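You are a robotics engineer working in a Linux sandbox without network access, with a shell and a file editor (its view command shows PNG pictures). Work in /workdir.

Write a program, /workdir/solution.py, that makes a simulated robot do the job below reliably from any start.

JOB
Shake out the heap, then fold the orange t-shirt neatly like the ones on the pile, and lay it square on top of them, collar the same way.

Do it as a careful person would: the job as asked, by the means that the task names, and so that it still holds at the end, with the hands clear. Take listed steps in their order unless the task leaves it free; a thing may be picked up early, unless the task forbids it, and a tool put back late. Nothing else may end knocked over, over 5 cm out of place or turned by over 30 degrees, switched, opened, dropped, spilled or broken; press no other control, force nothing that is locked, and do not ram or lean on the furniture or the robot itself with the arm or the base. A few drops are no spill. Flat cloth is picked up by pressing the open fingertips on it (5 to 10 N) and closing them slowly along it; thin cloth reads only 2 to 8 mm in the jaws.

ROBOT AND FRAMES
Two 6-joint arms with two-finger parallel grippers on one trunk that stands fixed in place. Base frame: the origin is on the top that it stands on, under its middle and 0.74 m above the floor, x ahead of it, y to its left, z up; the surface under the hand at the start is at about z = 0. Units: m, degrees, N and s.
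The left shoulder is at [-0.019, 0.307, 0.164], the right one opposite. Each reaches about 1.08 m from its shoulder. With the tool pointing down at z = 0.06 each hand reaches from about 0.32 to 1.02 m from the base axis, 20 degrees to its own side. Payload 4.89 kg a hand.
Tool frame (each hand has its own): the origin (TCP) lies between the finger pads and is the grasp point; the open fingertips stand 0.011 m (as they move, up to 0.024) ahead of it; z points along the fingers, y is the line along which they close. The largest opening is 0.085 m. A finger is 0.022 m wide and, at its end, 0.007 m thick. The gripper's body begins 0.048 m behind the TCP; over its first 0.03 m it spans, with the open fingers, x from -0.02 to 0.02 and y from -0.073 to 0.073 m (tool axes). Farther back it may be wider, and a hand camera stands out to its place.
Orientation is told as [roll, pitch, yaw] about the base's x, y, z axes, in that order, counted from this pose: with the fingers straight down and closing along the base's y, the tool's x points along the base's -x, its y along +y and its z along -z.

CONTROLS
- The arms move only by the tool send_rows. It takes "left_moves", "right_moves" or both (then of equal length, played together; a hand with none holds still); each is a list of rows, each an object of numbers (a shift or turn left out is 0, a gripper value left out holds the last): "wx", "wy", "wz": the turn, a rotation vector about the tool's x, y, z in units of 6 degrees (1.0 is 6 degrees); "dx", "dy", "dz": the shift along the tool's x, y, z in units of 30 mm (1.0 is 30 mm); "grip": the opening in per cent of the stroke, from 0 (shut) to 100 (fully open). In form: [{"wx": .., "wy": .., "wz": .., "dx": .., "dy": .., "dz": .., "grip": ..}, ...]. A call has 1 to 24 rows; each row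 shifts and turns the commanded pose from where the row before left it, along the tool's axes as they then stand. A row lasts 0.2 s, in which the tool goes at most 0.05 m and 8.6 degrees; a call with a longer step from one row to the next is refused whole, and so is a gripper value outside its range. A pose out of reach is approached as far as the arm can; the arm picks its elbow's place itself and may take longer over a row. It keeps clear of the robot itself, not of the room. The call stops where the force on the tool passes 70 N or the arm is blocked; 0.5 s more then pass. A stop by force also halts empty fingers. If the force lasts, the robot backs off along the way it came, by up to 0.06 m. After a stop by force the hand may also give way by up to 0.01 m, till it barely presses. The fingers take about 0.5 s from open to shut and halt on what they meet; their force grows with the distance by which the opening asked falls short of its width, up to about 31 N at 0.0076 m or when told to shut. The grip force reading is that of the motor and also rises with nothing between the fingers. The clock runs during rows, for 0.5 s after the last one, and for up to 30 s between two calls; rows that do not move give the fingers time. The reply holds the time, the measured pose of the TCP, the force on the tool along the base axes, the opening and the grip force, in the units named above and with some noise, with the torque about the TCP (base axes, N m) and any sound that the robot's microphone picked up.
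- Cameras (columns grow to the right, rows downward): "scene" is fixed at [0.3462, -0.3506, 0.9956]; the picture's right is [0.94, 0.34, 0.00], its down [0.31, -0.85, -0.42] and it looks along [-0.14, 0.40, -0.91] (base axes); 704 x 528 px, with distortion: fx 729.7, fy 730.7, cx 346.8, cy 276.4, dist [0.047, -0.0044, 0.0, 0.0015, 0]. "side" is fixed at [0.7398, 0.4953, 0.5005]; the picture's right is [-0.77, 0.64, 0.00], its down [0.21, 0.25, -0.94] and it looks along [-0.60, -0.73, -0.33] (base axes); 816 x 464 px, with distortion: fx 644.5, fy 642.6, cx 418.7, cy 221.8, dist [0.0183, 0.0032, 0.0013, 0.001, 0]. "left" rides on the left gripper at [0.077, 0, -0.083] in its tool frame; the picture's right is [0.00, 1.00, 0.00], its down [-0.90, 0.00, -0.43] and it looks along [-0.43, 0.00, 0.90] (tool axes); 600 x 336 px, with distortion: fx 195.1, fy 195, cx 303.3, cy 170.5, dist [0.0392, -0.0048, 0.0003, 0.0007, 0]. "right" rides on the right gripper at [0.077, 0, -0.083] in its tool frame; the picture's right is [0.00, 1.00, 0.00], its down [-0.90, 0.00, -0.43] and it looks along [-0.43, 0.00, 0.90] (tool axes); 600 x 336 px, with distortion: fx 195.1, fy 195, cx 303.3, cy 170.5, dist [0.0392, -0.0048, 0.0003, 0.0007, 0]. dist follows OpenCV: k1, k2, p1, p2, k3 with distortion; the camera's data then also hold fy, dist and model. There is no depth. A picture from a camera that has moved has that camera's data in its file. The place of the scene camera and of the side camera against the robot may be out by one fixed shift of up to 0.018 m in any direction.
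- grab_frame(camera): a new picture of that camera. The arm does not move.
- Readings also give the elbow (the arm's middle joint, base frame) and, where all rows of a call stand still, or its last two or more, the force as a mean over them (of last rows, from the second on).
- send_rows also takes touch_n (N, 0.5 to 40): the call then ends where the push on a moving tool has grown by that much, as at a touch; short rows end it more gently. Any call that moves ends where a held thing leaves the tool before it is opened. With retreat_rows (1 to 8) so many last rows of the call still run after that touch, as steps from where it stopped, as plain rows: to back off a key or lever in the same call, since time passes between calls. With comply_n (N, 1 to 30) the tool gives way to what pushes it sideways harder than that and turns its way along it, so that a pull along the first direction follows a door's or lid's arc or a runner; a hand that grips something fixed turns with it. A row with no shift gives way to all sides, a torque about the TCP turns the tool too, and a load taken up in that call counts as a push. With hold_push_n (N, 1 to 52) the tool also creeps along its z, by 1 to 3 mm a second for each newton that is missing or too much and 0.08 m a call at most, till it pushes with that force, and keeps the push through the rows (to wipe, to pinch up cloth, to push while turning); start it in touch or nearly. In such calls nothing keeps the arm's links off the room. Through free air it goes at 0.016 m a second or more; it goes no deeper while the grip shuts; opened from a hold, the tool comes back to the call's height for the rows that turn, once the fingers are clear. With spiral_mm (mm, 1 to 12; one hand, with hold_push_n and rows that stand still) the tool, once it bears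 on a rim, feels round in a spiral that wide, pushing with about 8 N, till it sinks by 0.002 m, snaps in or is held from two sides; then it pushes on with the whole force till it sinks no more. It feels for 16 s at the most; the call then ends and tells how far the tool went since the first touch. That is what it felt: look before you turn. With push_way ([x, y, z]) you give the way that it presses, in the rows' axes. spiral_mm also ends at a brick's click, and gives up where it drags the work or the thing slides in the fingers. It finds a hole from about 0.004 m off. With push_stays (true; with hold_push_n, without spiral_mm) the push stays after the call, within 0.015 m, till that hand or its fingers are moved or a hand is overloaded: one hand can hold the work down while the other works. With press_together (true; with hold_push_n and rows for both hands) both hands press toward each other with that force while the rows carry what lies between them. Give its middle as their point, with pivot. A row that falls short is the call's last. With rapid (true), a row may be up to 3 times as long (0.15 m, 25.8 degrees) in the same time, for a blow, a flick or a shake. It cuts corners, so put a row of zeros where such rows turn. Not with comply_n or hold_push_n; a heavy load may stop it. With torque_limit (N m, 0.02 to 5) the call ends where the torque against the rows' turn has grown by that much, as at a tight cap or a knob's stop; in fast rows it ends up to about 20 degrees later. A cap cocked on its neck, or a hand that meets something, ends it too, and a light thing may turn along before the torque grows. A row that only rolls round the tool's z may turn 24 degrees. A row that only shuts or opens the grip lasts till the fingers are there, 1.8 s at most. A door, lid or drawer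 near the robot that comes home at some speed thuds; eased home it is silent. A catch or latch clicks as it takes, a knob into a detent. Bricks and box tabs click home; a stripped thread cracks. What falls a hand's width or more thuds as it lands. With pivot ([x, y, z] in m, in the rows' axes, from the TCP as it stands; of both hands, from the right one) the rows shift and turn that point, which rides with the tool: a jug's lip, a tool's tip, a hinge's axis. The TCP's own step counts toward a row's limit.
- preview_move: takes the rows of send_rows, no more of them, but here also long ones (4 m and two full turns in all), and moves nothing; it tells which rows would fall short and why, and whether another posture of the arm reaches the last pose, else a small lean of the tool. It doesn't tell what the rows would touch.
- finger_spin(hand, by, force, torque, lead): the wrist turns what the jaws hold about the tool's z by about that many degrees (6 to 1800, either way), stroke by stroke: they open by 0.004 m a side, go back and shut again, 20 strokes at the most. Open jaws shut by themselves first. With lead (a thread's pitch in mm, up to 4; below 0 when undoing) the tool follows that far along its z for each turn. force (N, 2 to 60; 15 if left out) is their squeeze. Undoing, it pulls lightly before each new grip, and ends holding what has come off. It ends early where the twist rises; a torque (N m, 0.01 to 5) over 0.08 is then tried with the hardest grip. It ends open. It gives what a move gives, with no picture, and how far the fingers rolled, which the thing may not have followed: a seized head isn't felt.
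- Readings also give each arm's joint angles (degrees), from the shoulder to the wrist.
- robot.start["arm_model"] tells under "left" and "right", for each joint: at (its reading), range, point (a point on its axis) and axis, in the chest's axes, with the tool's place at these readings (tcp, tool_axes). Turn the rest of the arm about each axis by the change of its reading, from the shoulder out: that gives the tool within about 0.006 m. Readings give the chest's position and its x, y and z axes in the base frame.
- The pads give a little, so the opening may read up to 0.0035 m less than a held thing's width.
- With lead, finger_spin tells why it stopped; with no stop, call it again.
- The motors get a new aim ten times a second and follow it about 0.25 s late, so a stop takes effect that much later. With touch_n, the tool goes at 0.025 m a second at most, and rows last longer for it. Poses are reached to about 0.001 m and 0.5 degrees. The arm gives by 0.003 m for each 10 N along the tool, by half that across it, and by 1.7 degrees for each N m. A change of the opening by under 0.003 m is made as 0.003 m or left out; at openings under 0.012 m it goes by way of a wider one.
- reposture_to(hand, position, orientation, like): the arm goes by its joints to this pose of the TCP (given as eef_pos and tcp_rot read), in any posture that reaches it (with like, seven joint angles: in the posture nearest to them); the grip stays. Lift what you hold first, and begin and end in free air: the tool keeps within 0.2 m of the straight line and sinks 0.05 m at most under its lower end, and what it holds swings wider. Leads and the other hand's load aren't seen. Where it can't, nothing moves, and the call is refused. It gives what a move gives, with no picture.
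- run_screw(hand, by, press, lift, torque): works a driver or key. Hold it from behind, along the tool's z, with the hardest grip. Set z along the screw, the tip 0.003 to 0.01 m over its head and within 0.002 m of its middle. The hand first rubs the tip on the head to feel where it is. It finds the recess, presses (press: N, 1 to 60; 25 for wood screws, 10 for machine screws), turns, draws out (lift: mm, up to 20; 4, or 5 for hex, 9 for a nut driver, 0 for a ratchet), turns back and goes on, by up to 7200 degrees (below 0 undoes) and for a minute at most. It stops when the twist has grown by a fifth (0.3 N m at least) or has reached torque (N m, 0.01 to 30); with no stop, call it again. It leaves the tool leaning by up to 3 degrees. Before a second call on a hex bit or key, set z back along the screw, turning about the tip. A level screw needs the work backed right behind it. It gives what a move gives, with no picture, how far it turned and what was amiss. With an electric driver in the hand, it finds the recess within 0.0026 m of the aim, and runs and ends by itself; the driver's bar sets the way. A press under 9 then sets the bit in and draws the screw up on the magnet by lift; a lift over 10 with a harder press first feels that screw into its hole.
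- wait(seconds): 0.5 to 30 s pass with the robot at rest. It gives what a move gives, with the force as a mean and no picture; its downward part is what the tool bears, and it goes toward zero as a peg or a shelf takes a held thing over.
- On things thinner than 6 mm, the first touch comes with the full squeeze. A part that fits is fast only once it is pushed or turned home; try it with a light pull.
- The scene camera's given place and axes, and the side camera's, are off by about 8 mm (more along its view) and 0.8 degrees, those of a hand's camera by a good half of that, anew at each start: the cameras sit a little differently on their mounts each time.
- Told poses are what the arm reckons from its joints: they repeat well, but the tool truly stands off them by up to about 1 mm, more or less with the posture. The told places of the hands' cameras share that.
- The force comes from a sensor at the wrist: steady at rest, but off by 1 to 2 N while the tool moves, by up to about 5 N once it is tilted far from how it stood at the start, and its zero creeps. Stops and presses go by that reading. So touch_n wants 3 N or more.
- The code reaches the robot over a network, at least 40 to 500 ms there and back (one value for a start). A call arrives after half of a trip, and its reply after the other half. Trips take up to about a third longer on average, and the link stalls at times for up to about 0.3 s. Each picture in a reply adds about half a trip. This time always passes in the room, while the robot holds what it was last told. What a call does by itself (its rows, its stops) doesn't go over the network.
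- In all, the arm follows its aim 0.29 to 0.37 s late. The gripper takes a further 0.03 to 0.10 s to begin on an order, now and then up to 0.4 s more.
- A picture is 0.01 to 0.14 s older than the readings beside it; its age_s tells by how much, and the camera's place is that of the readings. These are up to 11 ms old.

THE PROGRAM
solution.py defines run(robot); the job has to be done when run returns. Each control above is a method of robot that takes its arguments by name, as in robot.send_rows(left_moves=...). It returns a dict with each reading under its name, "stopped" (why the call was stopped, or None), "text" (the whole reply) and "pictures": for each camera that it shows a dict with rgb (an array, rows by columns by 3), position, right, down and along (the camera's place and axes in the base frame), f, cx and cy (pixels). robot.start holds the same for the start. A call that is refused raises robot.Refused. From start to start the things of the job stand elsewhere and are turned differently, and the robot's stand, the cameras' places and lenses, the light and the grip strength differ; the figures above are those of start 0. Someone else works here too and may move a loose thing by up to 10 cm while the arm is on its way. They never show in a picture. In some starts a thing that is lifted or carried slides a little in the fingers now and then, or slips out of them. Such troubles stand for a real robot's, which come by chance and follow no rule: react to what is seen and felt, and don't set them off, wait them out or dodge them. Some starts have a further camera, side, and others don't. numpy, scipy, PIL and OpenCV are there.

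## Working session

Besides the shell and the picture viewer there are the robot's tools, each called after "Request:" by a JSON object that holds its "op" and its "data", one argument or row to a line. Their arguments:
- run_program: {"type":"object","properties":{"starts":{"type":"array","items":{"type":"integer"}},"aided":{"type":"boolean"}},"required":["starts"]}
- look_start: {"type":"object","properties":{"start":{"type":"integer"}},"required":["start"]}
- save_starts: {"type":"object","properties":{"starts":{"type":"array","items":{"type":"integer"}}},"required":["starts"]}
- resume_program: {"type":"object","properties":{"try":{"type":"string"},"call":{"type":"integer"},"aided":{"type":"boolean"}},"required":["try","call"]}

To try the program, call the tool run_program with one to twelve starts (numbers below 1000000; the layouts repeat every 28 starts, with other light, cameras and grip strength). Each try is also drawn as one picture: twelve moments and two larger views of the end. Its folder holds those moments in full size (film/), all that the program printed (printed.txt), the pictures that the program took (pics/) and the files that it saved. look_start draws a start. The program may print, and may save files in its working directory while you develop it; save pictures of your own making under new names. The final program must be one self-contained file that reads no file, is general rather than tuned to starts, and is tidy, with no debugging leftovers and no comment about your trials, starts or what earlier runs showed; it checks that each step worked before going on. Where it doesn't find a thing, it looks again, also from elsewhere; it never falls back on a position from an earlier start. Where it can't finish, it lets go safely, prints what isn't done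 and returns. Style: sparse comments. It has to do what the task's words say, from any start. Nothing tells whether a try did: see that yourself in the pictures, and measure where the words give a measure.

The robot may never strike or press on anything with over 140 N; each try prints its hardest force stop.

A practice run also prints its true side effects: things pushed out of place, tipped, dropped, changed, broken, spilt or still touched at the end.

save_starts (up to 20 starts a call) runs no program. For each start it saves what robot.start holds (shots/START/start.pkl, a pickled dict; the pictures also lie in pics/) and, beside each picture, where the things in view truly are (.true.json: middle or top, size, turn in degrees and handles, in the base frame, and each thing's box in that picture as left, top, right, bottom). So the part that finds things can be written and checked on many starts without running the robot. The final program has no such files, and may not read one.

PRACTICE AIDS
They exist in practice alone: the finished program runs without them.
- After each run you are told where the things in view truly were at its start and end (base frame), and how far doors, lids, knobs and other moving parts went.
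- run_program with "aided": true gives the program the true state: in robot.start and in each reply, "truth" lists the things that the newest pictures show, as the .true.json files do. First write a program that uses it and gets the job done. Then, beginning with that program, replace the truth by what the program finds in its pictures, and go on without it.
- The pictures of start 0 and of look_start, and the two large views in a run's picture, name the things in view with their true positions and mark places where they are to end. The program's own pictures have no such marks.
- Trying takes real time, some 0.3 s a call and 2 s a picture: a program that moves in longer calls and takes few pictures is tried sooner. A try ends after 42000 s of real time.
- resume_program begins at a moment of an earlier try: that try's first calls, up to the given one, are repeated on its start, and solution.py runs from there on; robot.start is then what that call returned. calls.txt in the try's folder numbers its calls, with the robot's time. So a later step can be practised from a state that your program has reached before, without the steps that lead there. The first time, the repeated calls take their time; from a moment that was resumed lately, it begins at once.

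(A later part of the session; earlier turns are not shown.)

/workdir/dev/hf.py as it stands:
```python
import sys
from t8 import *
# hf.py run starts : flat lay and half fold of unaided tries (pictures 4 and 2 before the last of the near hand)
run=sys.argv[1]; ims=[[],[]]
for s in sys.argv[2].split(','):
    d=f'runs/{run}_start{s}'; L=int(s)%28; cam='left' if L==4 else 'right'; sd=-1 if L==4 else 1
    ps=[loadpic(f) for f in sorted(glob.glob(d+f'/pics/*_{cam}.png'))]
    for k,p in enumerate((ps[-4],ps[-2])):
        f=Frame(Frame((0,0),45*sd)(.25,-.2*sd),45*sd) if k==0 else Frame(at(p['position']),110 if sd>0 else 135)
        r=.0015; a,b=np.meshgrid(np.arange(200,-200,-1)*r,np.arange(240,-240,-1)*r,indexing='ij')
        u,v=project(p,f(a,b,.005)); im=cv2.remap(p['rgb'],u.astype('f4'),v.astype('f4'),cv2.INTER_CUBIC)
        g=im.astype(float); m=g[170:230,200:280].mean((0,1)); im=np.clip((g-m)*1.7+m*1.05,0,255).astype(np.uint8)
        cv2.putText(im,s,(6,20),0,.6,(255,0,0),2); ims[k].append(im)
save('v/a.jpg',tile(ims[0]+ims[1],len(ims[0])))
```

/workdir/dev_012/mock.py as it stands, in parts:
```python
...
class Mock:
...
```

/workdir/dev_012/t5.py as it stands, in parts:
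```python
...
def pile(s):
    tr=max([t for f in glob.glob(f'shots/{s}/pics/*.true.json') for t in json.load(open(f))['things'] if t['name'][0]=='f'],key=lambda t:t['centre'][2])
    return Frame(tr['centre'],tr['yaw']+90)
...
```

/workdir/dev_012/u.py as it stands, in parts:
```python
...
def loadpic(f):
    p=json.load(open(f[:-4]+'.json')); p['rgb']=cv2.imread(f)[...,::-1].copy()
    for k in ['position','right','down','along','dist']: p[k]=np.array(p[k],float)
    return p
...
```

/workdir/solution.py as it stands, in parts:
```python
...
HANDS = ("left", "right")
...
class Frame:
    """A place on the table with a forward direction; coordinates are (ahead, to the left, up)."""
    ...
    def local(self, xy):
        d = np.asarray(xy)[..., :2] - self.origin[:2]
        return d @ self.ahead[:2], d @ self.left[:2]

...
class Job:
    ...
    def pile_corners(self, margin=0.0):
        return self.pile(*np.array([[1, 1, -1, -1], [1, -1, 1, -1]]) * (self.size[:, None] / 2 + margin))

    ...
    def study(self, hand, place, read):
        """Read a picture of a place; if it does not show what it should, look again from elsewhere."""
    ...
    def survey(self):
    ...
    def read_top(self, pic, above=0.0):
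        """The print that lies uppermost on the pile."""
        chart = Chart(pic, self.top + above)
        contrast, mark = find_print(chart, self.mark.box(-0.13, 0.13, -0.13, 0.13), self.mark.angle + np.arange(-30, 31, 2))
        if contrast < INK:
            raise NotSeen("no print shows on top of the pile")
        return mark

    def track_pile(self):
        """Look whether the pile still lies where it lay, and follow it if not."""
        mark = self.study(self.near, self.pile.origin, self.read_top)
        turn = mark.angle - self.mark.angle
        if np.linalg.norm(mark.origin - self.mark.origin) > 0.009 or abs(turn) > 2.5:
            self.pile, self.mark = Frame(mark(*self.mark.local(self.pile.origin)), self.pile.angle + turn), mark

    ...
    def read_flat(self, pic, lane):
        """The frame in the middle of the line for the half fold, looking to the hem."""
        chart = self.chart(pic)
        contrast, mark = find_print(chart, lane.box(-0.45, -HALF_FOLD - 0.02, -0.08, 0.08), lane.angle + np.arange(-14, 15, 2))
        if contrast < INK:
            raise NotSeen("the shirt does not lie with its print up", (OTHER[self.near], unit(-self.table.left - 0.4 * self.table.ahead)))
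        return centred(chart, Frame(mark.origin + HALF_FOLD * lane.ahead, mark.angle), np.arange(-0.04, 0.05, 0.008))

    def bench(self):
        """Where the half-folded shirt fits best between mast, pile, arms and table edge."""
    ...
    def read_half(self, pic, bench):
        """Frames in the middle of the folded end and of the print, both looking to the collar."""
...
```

View /workdir/v/a.jpg

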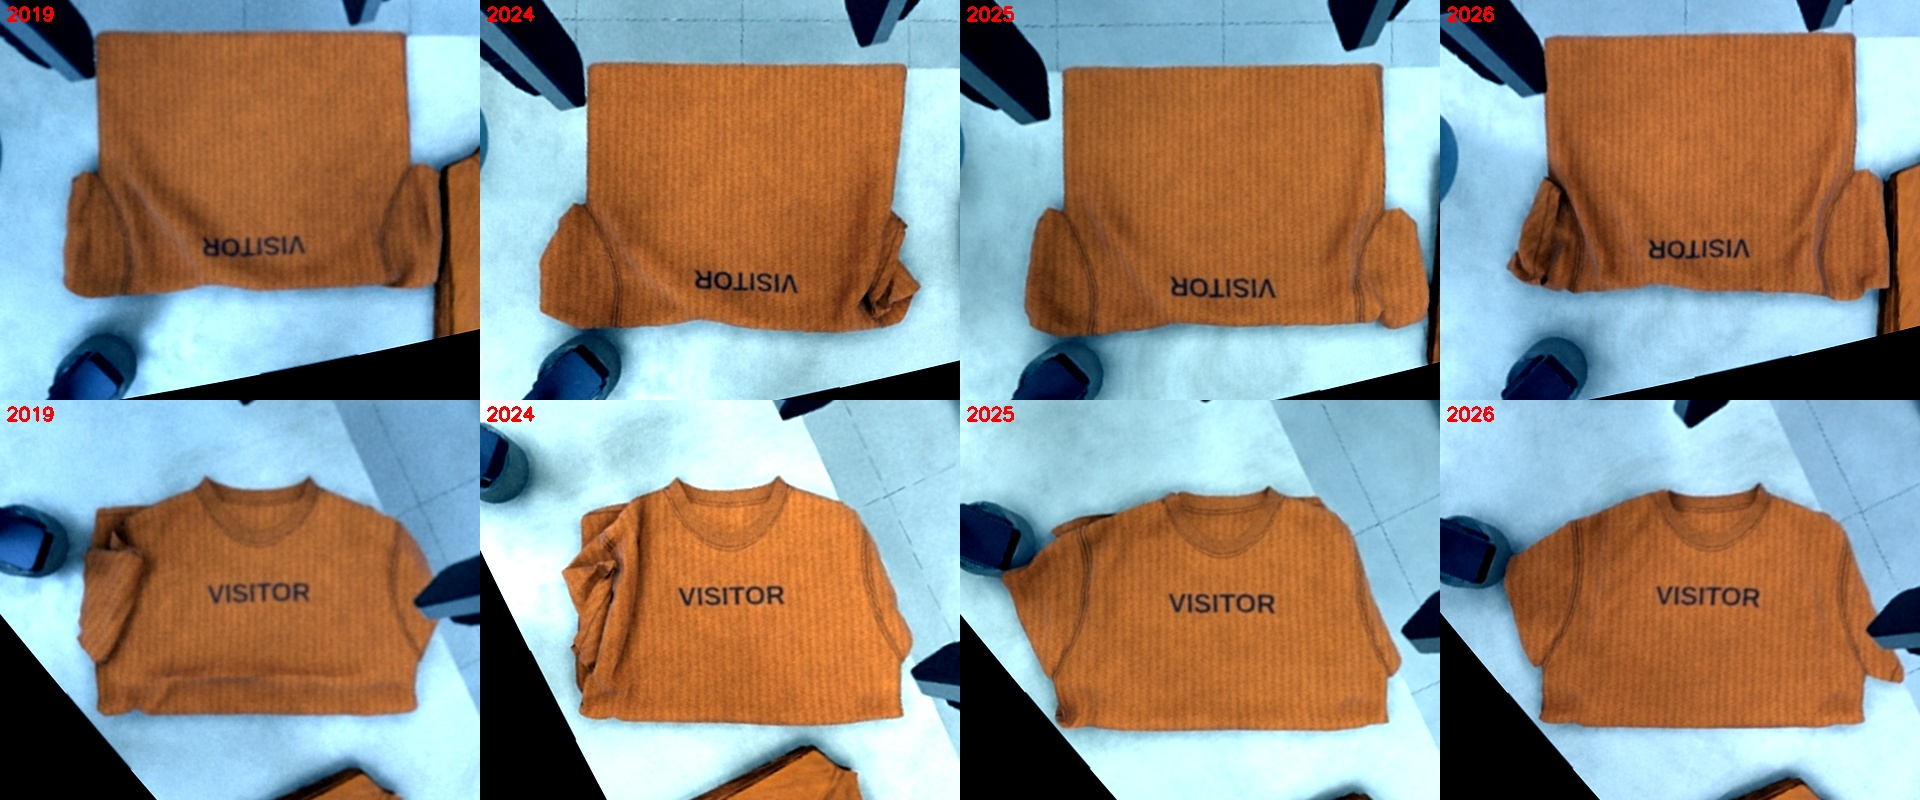

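```bash
cd /workdir; cat > dev/rp.py <<'E'
import sys; sys.path.insert(0,'dev')
from t8 import *
from mock import Mock
# rp.py run starts : replay the vision of unaided tries on their saved pictures
S={}; exec(open(sys.argv[3] if len(sys.argv)>3 else 'solution.py').read(),S)
for s in sys.argv[2].split(','):
    d=f'runs/{sys.argv[1]}_start{s}'; L=int(s)%28; near='left' if L==4 else 'right'
    P={h:[loadpic(f) for f in sorted(glob.glob(d+f'/pics/*_{h}.png'))][1:] for h in HANDS}
    tr=max([t for f in glob.glob(f'shots/{L}/pics/*.true.json') for t in json.load(open(f))['things'] if t['name'][0]=='f'],key=lambda t:t['centre'][2]); F=Frame(tr['centre'],tr['yaw']+90)
    m=Mock(L,S); m.grab_frame=lambda camera: {'pictures':{camera:P[camera].pop(0)}}
    j=S['Job'](m); j.survey(); j.level=.039; o='%s pile %.3f %.3f %.1f size %.3f %.3f top %.3f bias %s'%(s,*F.local(j.pile.origin),j.pile.angle-F.angle,*j.size,j.top,np.round(j.rig.bias[near],3))
    p0=j.pile; j.track_pile(); P[near]=P[near][-4:]
    beside=-j.table.local(j.pile_corners())[1].max(); lane=Frame(j.table(j.edge,-np.clip(beside-.265,.17,.235)),j.table.angle); bench=j.bench()
    c=j.study(near,lane(-.22),lambda p:j.read_flat(p,lane)); o+=' | flat %.3f %.3f %.1f'%(*lane.local(c.origin),c.angle-lane.angle)
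    mk=j.study(near,j.pile.origin,j.read_top); o+=' | track %.3f %.3f %.1f%s'%(*j.mark.local(mk.origin),mk.angle-j.mark.angle,' MOVED' if j.pile is not p0 else '')
    end,mark=j.study(near,bench(.17,.03*j.held),lambda p:j.read_half(p,bench))
    o+=' | end %.3f %.3f %.1f mark %.3f %.3f %.1f'%(*bench.local(end.origin),end.angle-bench.angle,*end.local(mark.origin),mark.angle-end.angle)
    mk=j.study(near,j.pile.origin,lambda p:j.read_top(p,.025)); o+=' | final %.3f %.3f %.1f'%(*j.mark.local(mk.origin),mk.angle-j.mark.angle)
    print(o,flush=True)
E
python3 dev/rp.py 017 $(seq -s, 2016 2021) > /tmp/o1.txt 2>&1 & python3 dev/rp.py 017 $(seq -s, 2022 2027) > /tmp/o2.txt 2>&1; wait; cat /tmp/o1.txt /tmp/o2.txt
```

```text
2016 pile -0.004 0.000 0.1 size 0.349 0.272 top 0.035 bias [ 0.003 -0.     0.001] | flat -0.118 0.007 1.3 | track -0.000 -0.002 -0.1 | end -0.009 -0.002 0.7 mark 0.193 -0.007 0.8 | final 0.012 0.002 1.1
2017 pile -0.004 0.001 -0.4 size 0.348 0.271 top 0.033 bias [-0.005  0.005 -0.001] | flat -0.125 0.009 0.3 | track 0.001 0.000 0.2 | end -0.002 0.002 -0.4 mark 0.190 -0.002 1.7 | final 0.008 -0.004 2.6
2018 pile -0.002 -0.000 0.2 size 0.350 0.273 top 0.038 bias [ 0.004 -0.002  0.001] | flat -0.127 -0.005 2.1 | track -0.001 -0.000 -0.1 | end -0.018 -0.002 -1.1 mark 0.198 -0.009 1.0 | final 0.008 0.003 -0.7
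2019 pile -0.002 -0.002 0.1 size 0.351 0.274 top 0.031 bias [ 0.001 -0.006  0.   ] | flat -0.126 0.009 1.8 | track -0.001 -0.000 0.1 | end -0.004 0.002 -0.5 mark 0.183 -0.004 2.6 | final 0.008 0.005 3.0
2020 pile -0.005 0.003 -0.2 size 0.348 0.272 top 0.036 bias [ 0.002 -0.002  0.   ] | flat -0.093 0.020 -2.6 | track 0.001 -0.001 -0.1 | end -0.009 -0.003 0.8 mark 0.195 -0.008 -1.4 | final -0.001 -0.002 -5.6
2021 pile -0.004 0.000 0.1 size 0.349 0.271 top 0.030 bias [ 0.002 -0.001  0.001] | flat -0.125 0.005 -0.1 | track 0.000 -0.001 0.1 | end -0.010 -0.003 1.0 mark 0.198 -0.001 1.1 | final 0.012 -0.003 0.9
2022 pile -0.003 -0.001 -0.1 size 0.351 0.273 top 0.032 bias [ 0.003 -0.002  0.001] | flat -0.116 -0.001 0.3 | track -0.001 0.000 0.3 | end -0.008 0.003 -1.8 mark 0.194 0.004 4.0 | final 0.008 0.003 1.7
2023 pile -0.004 0.001 -0.5 size 0.351 0.273 top 0.027 bias [0.003 0.004 0.001] | flat -0.119 -0.012 1.0 | track 0.000 0.001 0.2 | end -0.009 0.001 1.6 mark 0.196 -0.001 0.6 | final 0.010 0.000 1.6
2024 pile -0.004 0.000 -0.2 size 0.350 0.273 top 0.039 bias [-0.001  0.004 -0.   ] | flat -0.124 0.005 -1.9 | track 0.001 0.000 -0.4 | end -0.010 -0.000 -1.8 mark 0.193 0.018 3.8 | final -0.007 0.005 -2.7
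2025 pile -0.005 0.001 -0.2 size 0.348 0.271 top 0.050 bias [-0.006  0.005 -0.002] | flat -0.126 0.006 0.0 | track 0.001 0.000 0.1 | end -0.014 -0.005 0.2 mark 0.191 -0.002 0.0 | final 0.004 0.006 0.5
2026 pile -0.003 0.001 0.4 size 0.348 0.271 top 0.038 bias [-0.007  0.009 -0.002] | flat -0.119 0.002 1.7 | track -0.000 0.001 0.4 | end -0.009 -0.002 0.1 mark 0.198 -0.010 -0.7 | final 0.014 -0.000 2.9
2027 pile -0.004 -0.000 0.0 size 0.351 0.274 top 0.031 bias [ 0.001 -0.003  0.   ] | flat -0.126 0.001 2.0 | track 0.001 -0.000 -0.2 | end -0.009 -0.003 -0.7 mark 0.192 -0.007 0.8 | final 0.007 0.003 0.5
```

```bash
cd /workdir; python3 dev/hf.py 017 2016,2017,2018,2020,2021,2022,2023,2027; python3 - <<'E'
import cv2,numpy as np
a=cv2.imread('/workdir/v/a.jpg'); a=np.vstack([a[:,:1920],a[:,1920:]]); cv2.imwrite('/workdir/v/a.jpg',cv2.resize(a,None,fx=.8,fy=.8,interpolation=cv2.INTER_AREA))
E
```

```text
(no output)
```

View /workdir/v/a.jpg

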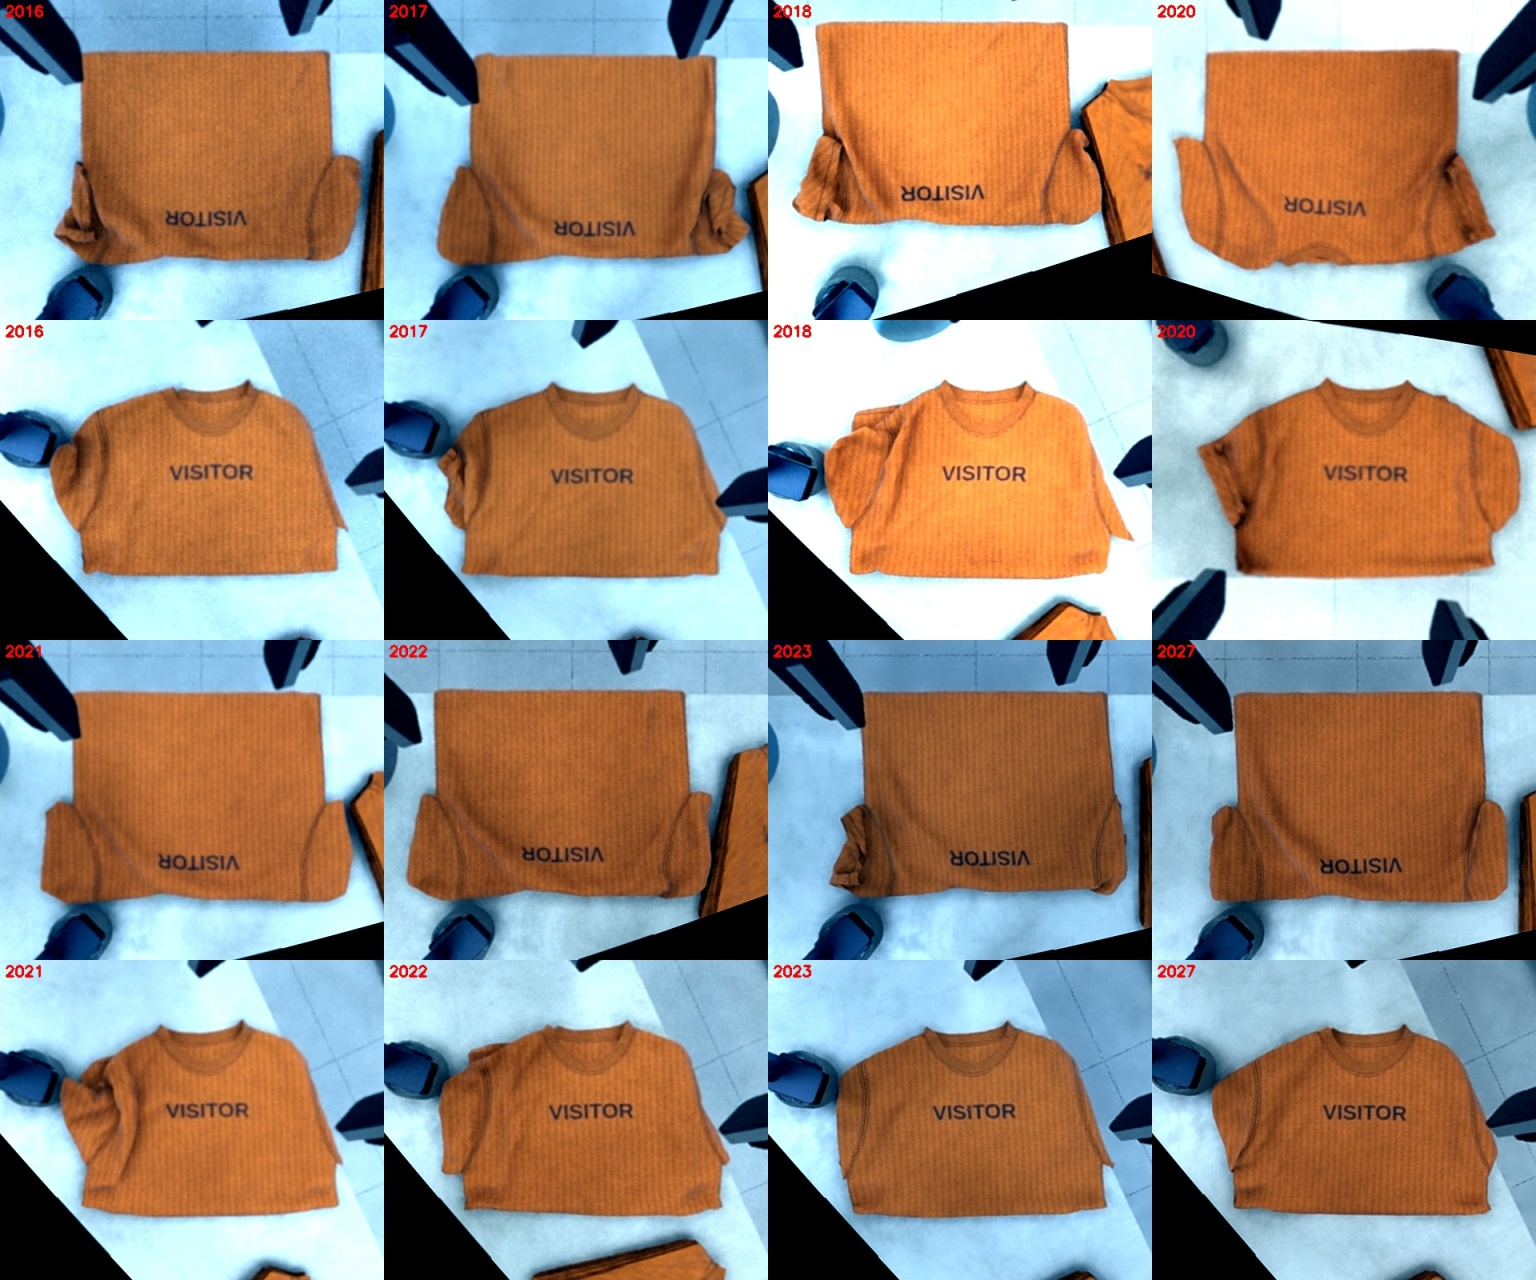

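```bash
cd /workdir && cat dev/p_job.py && cat dev/final.sh
```

```text
# ------------------------------------------------------------------- the job

HALF_FOLD = 0.195   # from the print to the half fold
SIDE_FOLD = 0.14    # from the shirt's middle to each side fold
REACH = 1.095       # from a shoulder to the fingertips, stretched out
INK = 0.11          # least contrast of the print


def again(step, *args):
    """Repeat a step, which looks anew each time, while its pinch misses."""
    for _ in range(3):
        with contextlib.suppress(Missed):
            return step(*args)
    raise Failed("the cloth could not be pinched")


class Job:
    def __init__(self, robot):
        self.rig = Hands(robot)
        self.left_to_do = "the shirt is neither shaken out, folded nor on the pile"
        self.keeper, self.on_pile = "left", False

    # -- finding the things

    def pile_corners(self, margin=0.0):
        return self.pile(*np.array([[1, 1, -1, -1], [1, -1, 1, -1]]) * (self.size[:, None] / 2 + margin))

    def chart(self, pic, z=0.004, overhang=0.0):
        """A picture on the table's plane, without the pile and without what lies past the edge."""
        chart = Chart(pic, z)
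        eye, corners = at(pic["position"]), self.pile_corners(0.015)
        outline = np.vstack([corners, eye + (corners - eye) * pic["position"][2] / (pic["position"][2] - self.top)])
        hidden = np.zeros(GRID.shape[:2], np.uint8)
        cv2.fillConvexPoly(hidden, cv2.convexHull(((outline[:, :2] - GRID[0, 0]) / CELL)[:, ::-1].astype(np.int32)), 1)
        free = (hidden == 0) & (self.table.local(GRID)[0] < self.edge + overhang)
        chart.cloth, chart.seen, chart.bare = chart.cloth & free, chart.seen & free, chart.bare & free
        return chart

    def shirt(self, pic, z=0.004, region=True):
        found = patches(merged([self.chart(pic, z)])[0] & region)
        if not found:
            raise OutOfReach("the shirt is not in view")
        return found[0]

    def study(self, hand, place, read):
        """Read a picture of a place; if it does not show what it should, look again from elsewhere."""
        rig, out = self.rig, bearing(place - self.rig.arm[hand].base)
        rig.park(OTHER[hand])
        try:
            return read(rig.view(hand, place))
        except NotSeen:
            return read(rig.view(hand, place - 0.06 * heading(out), out + np.array([45, -45])))

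    def survey(self):
        rig, pics = self.rig, []
        for retry, place in enumerate(((0.36, 0.2, 0.45), (0.46, 0.25, 0.55), (0.3, 0.3, 0.6))):
            spots = {h: np.array(place) * [1, rig.arm[h].side, 1] for h in HANDS}
            yaws = {h: bearing(spots[h] - rig.arm[h].base) for h in HANDS}
            with contextlib.suppress(Failed):
                rig.travel({h: (spots[h], spin(heading(yaws[h] - 90), -10) @ down(yaws[h])) for h in HANDS})
                pics += [rig.photo(h) for h in HANDS]
                pile = self.read_table(pics)
                self.gauge(pile - 0.04 * retry * unit(pile))
                return self.feel_top()
            rig.forget()
        raise Failed("the table's edge, the pile and the heap were not all found")

    def read_table(self, pics):
        """Find the table's free edge and the heap; gives the pile's rough place."""
        found = patches(merged([Chart(pic, 0.03) for pic in pics[-2:]])[0], 0.015)
        if len(found) < 2:
            raise NotSeen("the pile and the heap are not both in view")
        contrast, normal, self.edge = table_edge([Chart(pic, 0.0) for pic in pics], GRID[found[0] | found[1]])
        if contrast < 0.006:
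            raise NotSeen("the table's edge does not stand out")
        pile, self.heap = (at(GRID[patch].mean(0)) for patch in found[:2])
        self.side = 1 if np.cross(pile, normal)[2] > 0 else -1
        self.near = "right" if self.side > 0 else "left"
        self.table = Frame((0, 0), bearing(normal), self.side)
        self.middle = self.table(self.edge - 0.245, -0.235)
        self.rig.rim = normal, self.edge
        return pile

    def outline(self, pic):
        chart = Chart(pic, self.top)
        for patch in patches(chart.cloth, 0.05):
            misfit, frame, length, width = fit_folded(chart.cloth, chart.bare, patch)
            contrast, mark = find_print(chart, patch, frame.angle + np.arange(-8, 9, 2))
            if misfit < 0.006 and contrast > INK:
                return frame, np.array([length, width]), mark
        raise NotSeen("the pile was not recognised")

    def gauge(self, place):
        """Measure the pile from three sides, which also gives its height and the camera's own error."""
        rig, hand = self.rig, self.near
        self.top, rig.bias[hand] = 0.03, np.zeros(3)
        out = bearing(place - rig.arm[hand].base)
        rig.park(OTHER[hand])
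        first = rig.view(hand, place, out + self.side * np.array([90, 75, 60]))
        p, axes = rig.pose[hand]
        aside = [{hand: (p + 0.16 * heading(out + turn), axes)} for turn in (180, 135, -135, 0, 90, -90)]
        rig.travel(next(filter(rig.joints, aside), aside[0]))
        second = rig.photo(hand)
        eyes = at(first["position"] - second["position"])
        marks = self.outline(first)[2].origin - self.outline(second)[2].origin
        shrink = eyes @ eyes / (eyes @ (eyes - marks))
        self.top = float(np.clip(first["position"][2] - shrink * (first["position"][2] - self.top), 0.015, 0.1))
        third = rig.view(hand, place, out - self.side * np.array([90, 75, 60]))
        error = self.outline(third)[0].origin - self.outline(first)[0].origin
        rig.bias[hand] = np.linalg.lstsq((axes - rig.pose[hand][1])[:2], error[:2], rcond=0.2)[0]
        self.pile, self.size, self.mark = self.outline(rig.unbiased(hand, third))
        self.held = 1 if self.pile.left @ self.pile.origin < 0 else -1

    def feel_top(self):
        """The pile's height by touch, which is surer than by sight."""
        level = self.rig.touch(self.near, self.pile.origin, self.top + 0.03, self.top - 0.015, 3.5)
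        self.level = np.clip(level, self.top - 0.01, self.top + 0.015)

    def read_top(self, pic, above=0.0):
        """The print that lies uppermost on the pile."""
        chart = Chart(pic, self.top + above)
        contrast, mark = find_print(chart, self.mark.box(-0.13, 0.13, -0.13, 0.13), self.mark.angle + np.arange(-30, 31, 2))
        if contrast < INK:
            raise NotSeen("no print shows on top of the pile")
        return mark

    def track_pile(self):
        """Look whether the pile still lies where it lay, and follow it if not."""
        mark = self.study(self.near, self.pile.origin, self.read_top)
        turn = mark.angle - self.mark.angle
        if np.linalg.norm(mark.origin - self.mark.origin) > 0.009 or abs(turn) > 2.5:
            self.pile, self.mark = Frame(mark(*self.mark.local(self.pile.origin)), self.pile.angle + turn), mark

    def find_heap(self, hand):
        self.rig.park(OTHER[hand])
        for place in (self.heap, self.middle, self.table(0.1, -0.4), self.table(0.25, 0.1)):
            with contextlib.suppress(Failed):
                return self.shirt(self.rig.view(hand, place), 0.012)
        raise Failed("the shirt was not found on the table")

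    # -- shaking out

    def pinch_tip(self, hand, patch, merit, bite, width):
        """Pinch the best tip of a patch that the hand can get at."""
        merit = merit.copy()
        for _ in range(6 * patch.any()):
            tip, out = extreme(patch, merit)
            spot = tip - bite * out
            fingers = spot + np.outer([-1, 1], out) * (width / 2 + 0.005)
            off_pile = (np.abs(self.pile.local(fingers)) - self.size[:, None] / 2).max(0).min()
            if off_pile > 0.012 and self.table.local(tip)[0] < self.edge - 0.02:
                with contextlib.suppress(OutOfReach):
                    return self.rig.pinch({hand: (spot, out)}, width)
            merit[np.linalg.norm(GRID - tip[:2], axis=2) < 0.05] = merit.min()
        raise OutOfReach("the cloth lies out of reach")

    def take_heap(self, hand, way=None):
        """Pinch the part of the shirt that sticks out most, or else the one that lies farthest that way."""
        patch = self.find_heap(hand)
        self.heap = at(GRID[patch].mean(0))
        if way is None:
            thickest = CELL * ndimage.distance_transform_edt(patch).max()
            merit = CELL * ndimage.distance_transform_edt(~morph(patch, cv2.MORPH_OPEN, min(0.065, 0.8 * thickest)))
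        else:
            merit = GRID @ way[:2]
        self.pinch_tip(hand, patch, merit, 0.014, 0.07)

    def take_back(self):
        """Pinch the shirt on the pile by a shoulder."""
        hand, frame = "right" if self.held > 0 else "left", self.pile
        with contextlib.suppress(NotSeen):
            frame = self.study(self.near, self.pile.origin, lambda pic: self.read_top(pic, 0.025))
        self.rig.park(OTHER[hand])
        self.rig.pinch({hand: (frame(0.1, 0.08 * self.held, self.level), frame.left)}, feel=True)

    def get_hold(self, sleeve):
        """Have the shirt in just one hand, the keeper."""
        rig = self.rig
        if not any(rig.holds(h) for h in HANDS):
            for hand in HANDS:
                rig.free(hand)
            if self.on_pile:
                again(self.take_back)
            else:
                with contextlib.suppress(NotSeen):
                    self.track_pile()
                again(self.take_heap, *sleeve or (self.keeper,))
        self.on_pile, self.heap = False, self.middle
        if not rig.holds(self.keeper):
            self.keeper = OTHER[self.keeper]
        rig.free(OTHER[self.keeper])

    def take_tip(self):
        """Shake the shirt in one hand, trail it on the table, and pinch its end with the other."""
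        rig, hand, other = self.rig, self.keeper, OTHER[self.keeper]
        way = Frame(self.middle, 55 * rig.arm[hand].side, rig.arm[hand].side)

        def trail(back, height, end):
            rig.park(other)
            rig.carry({hand: at(rig.tip(hand), max(rig.tip(hand)[2] + 0.02, 0.13))}, {hand: way(-0.02, 0, 0.82)}, speed=0.4)
            rig.shake((hand,))
            rig.carry({hand: way(back, 0, height)}, speed=0.3)
            rig.settle()
            rig.carry({hand: way(end - 0.16, 0, 0.27)}, {hand: way(end, 0, 0.245)})
            again(pinch_end)

        def pinch_end():
            pic = rig.view(other, way(-0.1), avoid=capsules((way(-0.1), rig.tip(hand), 0.07)))
            merit = np.linalg.norm(GRID - rig.tip(hand)[:2], axis=2) - 0.45 * way.local(GRID)[1]
            self.pinch_tip(other, self.shirt(pic, region=way.box(-0.4, 0.4, -0.25, 0.25)), merit, 0.012, 0.045)

        try:
            trail(-0.26, 0.78, 0.46)
        except OutOfReach:
            trail(-0.24, 0.58, 0.27)

    def lower_end(self, *pics):
        """What lies on the table in front of the hands, and where the table is bare."""
        cloth, bare = merged([self.chart(pic) for pic in pics])
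        cloth &= Frame(self.middle, 0).box(-0.25, 0.12, -0.36, 0.36)
        return np.any([np.zeros_like(cloth), *patches(cloth, 0.003)], 0), bare

    def spread(self):
        """Shake the shirt by its sleeves and lay it down so that its hem lies straight."""
        rig, ahead, other = self.rig, Frame(self.middle, 0), OTHER[self.keeper]
        side = rig.arm[other].side

        def lay_out():
            rig.lift(HANDS, 0.1)
            rig.bring(ahead, min(rig.span()[1], 0.62), (0.05, 0.6), speed=0.35)
            width = rig.stretch()
            rig.shake(HANDS)
            rig.bring(ahead, width, (-0.1, 0.535), (0.1, 0.345), (0.22, 0.305))
            cloth, bare = self.lower_end(*(rig.photo(h) for h in HANDS))
            hem = width > 0.56 and find_hem(cloth, bare)
            return not hem and width > 0.63 and cloth.sum() * CELL ** 2 < 0.04, hem

        def pinch_corner():
            cloth, _ = self.lower_end(rig.view(other, ahead(-0.05)))
            a, b = ahead.local(GRID)
            self.pinch_tip(other, cloth, 0.25 * side * b - a - np.maximum(side * b - 0.1, 0), 0.02, 0.055)

        # Held diagonally, the shirt hangs short, with the free sleeve lowest.
        diagonal, hem = lay_out()
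        if diagonal:
            rig.bring(ahead, rig.span()[1], (0.08, 0.55), (-0.09, 0.47), (0.05, 0.28))
            rig.carry({other: ahead(0.14, 0.2 * side, 0.09), self.keeper: ahead(0.2, -0.3 * side, 0.23)})
            rig.release((other,), 0.06)
            again(pinch_corner)
            _, hem = lay_out()
        if not hem:
            rig.bring(ahead, min(rig.span()[1], 0.4), (0.08, 0.42))
            rig.send()
            # The newer hold is the surer corner, and a twisted sleeve unwinds once it hangs free.
            self.keeper = other
            raise Failed("the shirt did not open out")
        rig.bring(ahead, 0.3, (0.16, 0.18))
        rig.bring(ahead, 0.26, (0.14, 0.08))
        rig.release(HANDS, 0.06)

    def read_hem(self, pic):
        corners = find_hem(*self.lower_end(pic))
        if not corners:
            raise NotSeen("the hem does not lie straight")
        return corners

    def take_hem(self):
        left, right = self.study(OTHER[self.near], self.middle - [0.05, 0, 0], self.read_hem)
        hem = Frame(right, bearing(left - right) - 90)
        self.rig.pinch({"left": (left + 0.016 * hem.ahead - 0.022 * hem.left, hem.ahead), "right": (hem(0.016, 0.022), hem.ahead)})

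    def lay_flat(self):
        """Shake the shirt by its hem and draw it out flat; gives the lane in which it ends up."""
        rig = self.rig
        beside = -self.table.local(self.pile_corners())[1].max()
        lane = Frame(self.table(self.edge, -np.clip(beside - 0.265, 0.17, 0.235)), self.table.angle)
        width, back = min(rig.span()[1], 0.43) - 0.005, max(-0.395, 0.05 - self.edge)
        rig.lift(HANDS, 0.1)
        rig.bring(lane, width, (back + 0.14, 0.73), speed=0.35)
        rig.shake(HANDS)
        rig.settle()
        rig.bring(lane, width, (back, 0.69), (back, 0.66), (-0.08, 0.39), (0.15, 0.19))
        with contextlib.suppress(Failed):
            rig.bring(lane, width, (0.25, 0.09))
        rig.pause(3)
        rig.settle()
        # The shirt is longer than the table is deep: with the collar tucked under, little enough overhangs.
        rig.bring(lane, width, (0.15, 0.2), (-0.03, 0.45), (back + 0.16, 0.72), speed=0.35)
        rig.settle()
        rig.bring(lane, width, (back + 0.12, 0.7), (back, 0.595), speed=0.2)
        rig.settle()
        rig.bring(lane, width, (back + 0.25, 0.375), (0.15, 0.09), (0.085, -0.1))
        rig.release(HANDS, 0.05, 0.25)
        return lane

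    # -- folding

    def read_flat(self, pic, lane):
        """The frame in the middle of the line for the half fold, looking to the hem."""
        chart = self.chart(pic)
        contrast, mark = find_print(chart, lane.box(-0.45, -HALF_FOLD - 0.02, -0.08, 0.08), lane.angle + np.arange(-14, 15, 2))
        if contrast < INK:
            raise NotSeen("the shirt does not lie with its print up", (OTHER[self.near], unit(-self.table.left - 0.4 * self.table.ahead)))
        return centred(chart, Frame(mark.origin + HALF_FOLD * lane.ahead, mark.angle), np.arange(-0.04, 0.05, 0.008))

    def bench(self):
        """Where the half-folded shirt fits best between mast, pile, arms and table edge."""
        angle = self.table.angle + (self.side * 65 if self.held == self.side else 180)
        base = self.rig.arm[self.near].base
        body = np.mgrid[0:0.33:7j, -BODY:BODY:9j].reshape(2, -1)

        def margin(frame):
            a, b = frame.local((0.025, 0))
            ends = np.abs(self.pile.local(frame(*body))) - self.size[:, None] / 2
            return min(np.hypot(max(a - 0.37, 0), max(abs(b) - BODY, 0)) - 0.06,
                       np.linalg.norm(np.maximum(ends, 0), axis=0).min() - 0.02,
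                       min(self.edge - self.table.local(frame(0, side * 0.17))[0] for side in (1, -1)),
                       (self.edge + 0.07 - max(self.table.local(frame(0.3, side * BODY))[0] for side in (1, -1))) / 2,
                       min(np.linalg.norm((frame(0, side * 0.19) - base)[:2]) for side in (1, -1)) - 0.265)

        return max((Frame((x, y), angle) for x in np.arange(0.25, 0.55, 0.01) for y in np.arange(-0.3, 0.3, 0.01)), key=margin)

    def halve(self, lane, bench):
        """Lift the shirt by the line of its half fold and lay it down with the collar half on top."""
        rig, crease = self.rig, self.study(self.near, lane(-0.22), lambda pic: self.read_flat(pic, lane))
        back, width, hang = Frame(bench.origin, bench.angle + 180), 0.39, HALF_FOLD + 0.16

        def fold():
            rig.bring(rig.span()[0], width, (-0.01, 0.08), (-0.03, hang + 0.08), speed=0.3, square=False)
            rig.settle()
            rig.bring(back, width, (-0.2, hang + 0.1), speed=0.3, square=False)
            rig.shake(HANDS, 1, 0.08)
            rig.bring(back, width, (-hang - 0.01, hang + 0.04), square=False)
            rig.settle()
            rig.bring(back, width, (-hang + 0.02, hang - 0.01), (-0.2, 0.22), (-0.09, 0.11), (-0.012, 0.012), speed=0.2, square=False)

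        rig.pinch({h: (crease(0, rig.arm[h].side * width / 2), crease.ahead) for h in HANDS}, play=10, then=fold)
        fold()
        rig.release(HANDS, 0.04)

    def read_half(self, pic, bench):
        """Frames in the middle of the folded end and of the print, both looking to the collar."""
        chart = self.chart(pic, 0.006, 0.05)
        contrast, mark = find_print(chart, bench.box(0.1, 0.27, -0.08, 0.08), bench.angle + np.arange(-14, 15, 2))
        across = np.arange(-0.16, 0.161, 0.01)
        line = line_fit(across, 0.08 + border(chart, mark(np.full_like(across, -0.08), across), -mark.ahead, 0.2))
        if contrast < INK or line is None or abs(line[0] - HALF_FOLD) > 0.03 or abs(line[1]) > 0.16:
            raise NotSeen("the half fold did not come out flat and square", ("right", bench.left))
        end = Frame(mark(-line[0], line[0] * line[1] / -2), mark.angle + np.degrees(line[1]))
        return centred(chart, end, np.arange(0.02, 0.055, 0.004)), mark

    def stack(self, bench):
        """Lift the shirt by the line of one side fold; laying it on the pile folds both sides under."""
        rig, held, top = self.rig, self.held, self.level
        end, mark = self.study(self.near, bench(0.17, 0.03 * held), lambda pic: self.read_half(pic, bench))
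        half = Frame(end.origin, bearing(mark.origin - end.origin))
        collar, inset, width = "left" if held > 0 else "right", 0.02, 0.25
        spots = {collar: half(inset + width) + held * SIDE_FOLD * mark.left, OTHER[collar]: half(inset) + held * SIDE_FOLD * end.left}
        by_print = self.pile.local(self.mark.origin)[0] - half.local(mark.origin)[0]
        middle = (by_print - self.size[0] / 2) / 2 + inset + width / 2 + 0.001
        lane = Frame(self.pile(middle, -held * self.size[1] / 2), self.pile.angle - 90 * held)
        hang, over = 0.247, {collar: 0.015, OTHER[collar]: 0.031}

        def within_reach(h, ahead, height, aside=0.0):
            places = lane(ahead - np.arange(0, 0.2, 0.002), np.full(100, rig.arm[h].side * width / 2 + aside), top + height)
            return places[(np.linalg.norm(places - rig.arm[h].base, axis=1) < REACH).argmax()]

        # Where a hand cannot reach the far edge, the cloth is swung there, and drifts to that hand's side.
        lacks = {h: over[h] - lane.local(within_reach(h, over[h], hang + over[h]))[0] for h in HANDS}
        short, drift = max(lacks.values()), 0.23 * (lacks["left"] - lacks["right"])

        def outward(by):
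            return {h: within_reach(h, over[h] - by, hang + over[h] + by, -drift) for h in HANDS}

        def homeward(t, bow):
            ahead, height = (0.019 - self.size[1]) * t, 0.028 * t + bow
            return {h: within_reach(h, ahead + over[h] * (1 - t), height + (hang + over[h]) * (1 - t), drift * (t - 1)) for h in HANDS}

        def fold():
            rig.bring(rig.span()[0], width, (0.02, 0.1), (0.08, 0.56), speed=0.3, square=False)
            rig.shake(HANDS, 1, 0.06)
            rig.settle()
            rig.bring(lane, width, (-0.22, top + 0.53), square=False)
            rig.pause(2)
            rig.settle()
            rig.carry(outward(0.21), *([outward(short)] if short > 0.004 else []), outward(0), speed=max(0.16, 7 * short), square=False)
            rig.settle()
            rig.carry(homeward(0.2, -0.0105), homeward(0.5, 0.0075), homeward(0.8, 0.015), homeward(1, 0), speed=0.12, square=False)

        rig.pinch({h: (spots[h], half.left) for h in HANDS}, play=10, then=fold, thick=collar)
        fold()
        rig.send()
        self.on_pile = True
        rig.release(HANDS, 0.04, 0.12)

    def pat(self):
        """Pat down the corners of the folded end, which stand up."""
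        self.rig.park(OTHER[self.near])
        for side in (-self.held, self.held):
            corner = self.pile(0.025 - self.size[0] / 2, side * (self.size[1] / 2 - 0.027))
            with contextlib.suppress(OutOfReach):
                self.rig.touch(self.near, corner, self.level + 0.05, self.level, 8, width=0.013)

    def check(self, pic):
        """The print has to lie over that of the pile, with no cloth beyond the pile's outline."""
        mark, (a, b) = self.read_top(pic, 0.025), self.size / 2 + 0.03
        around = self.pile.box(-a - 0.08, a + 0.08, -b - 0.08, b + 0.08) & ~self.pile.box(-a, a, -b, b)
        beyond = patches(Chart(pic, self.top + 0.025).cloth & around, 0.0004)
        if np.abs(self.mark.local(mark.origin)).max() > 0.028 or abs(mark.angle - self.mark.angle) > 8 or beyond:
            raise NotSeen("the shirt does not lie neat and square on the pile")

    # -- the whole

    def attempt(self, sleeve):
        self.get_hold(sleeve)
        self.left_to_do = "the shirt is neither shaken out, folded nor on the pile"
        self.take_tip()
        self.spread()
        again(self.take_hem)
        lane, bench = self.lay_flat(), self.bench()
        self.left_to_do = "the shirt is not folded and not on the pile"
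        again(self.halve, lane, bench)
        self.track_pile()
        again(self.stack, bench)
        self.left_to_do = "the shirt is on the pile, but not neatly"
        self.pat()
        self.study(self.near, self.pile.origin, self.check)

    def let_go(self):
        """Set down whatever is held in the middle of the table, and clear the hands away."""
        rig = self.rig
        with contextlib.suppress(Failed):
            rig.forget()
            for hand in [h for h in HANDS if rig.holds(h)][:1]:
                rig.free(OTHER[hand])
                rig.park(OTHER[hand])
                rig.carry({hand: rig.tip(hand) + 0.15 * UP}, {hand: at(self.middle, 0.8)}, {hand: at(self.middle, 0.12)})
                rig.send()
        for hand in HANDS:
            with contextlib.suppress(Failed):
                rig.forget()
                rig.free(hand)
                rig.park(hand)
                rig.send()

    def run(self):
        self.survey()
        sleeve = None
        for setbacks in itertools.count(1):
            began = self.rig.clock()
            try:
                return self.attempt(sleeve)
            except Failed as trouble:
                if setbacks > 15 or self.rig.clock() > 1200:
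                    raise
                print("Starting over:", trouble)
                sleeve = trouble.sleeve
            if self.rig.clock() < began + 8 or setbacks % 7 == 0:
                self.let_go()
                self.keeper = OTHER[self.keeper]
            self.rig.forget()


def run(robot):
    job = Job(robot)
    try:
        job.run()
    except Failed as trouble:
        job.let_go()
        print(f"Not done: {job.left_to_do} ({trouble}).")
#!/bin/bash
cd /workdir; cat dev/p_kin.py dev/p_rig.py dev/p_see.py dev/p_hand.py dev/p_job.py > solution.py
```

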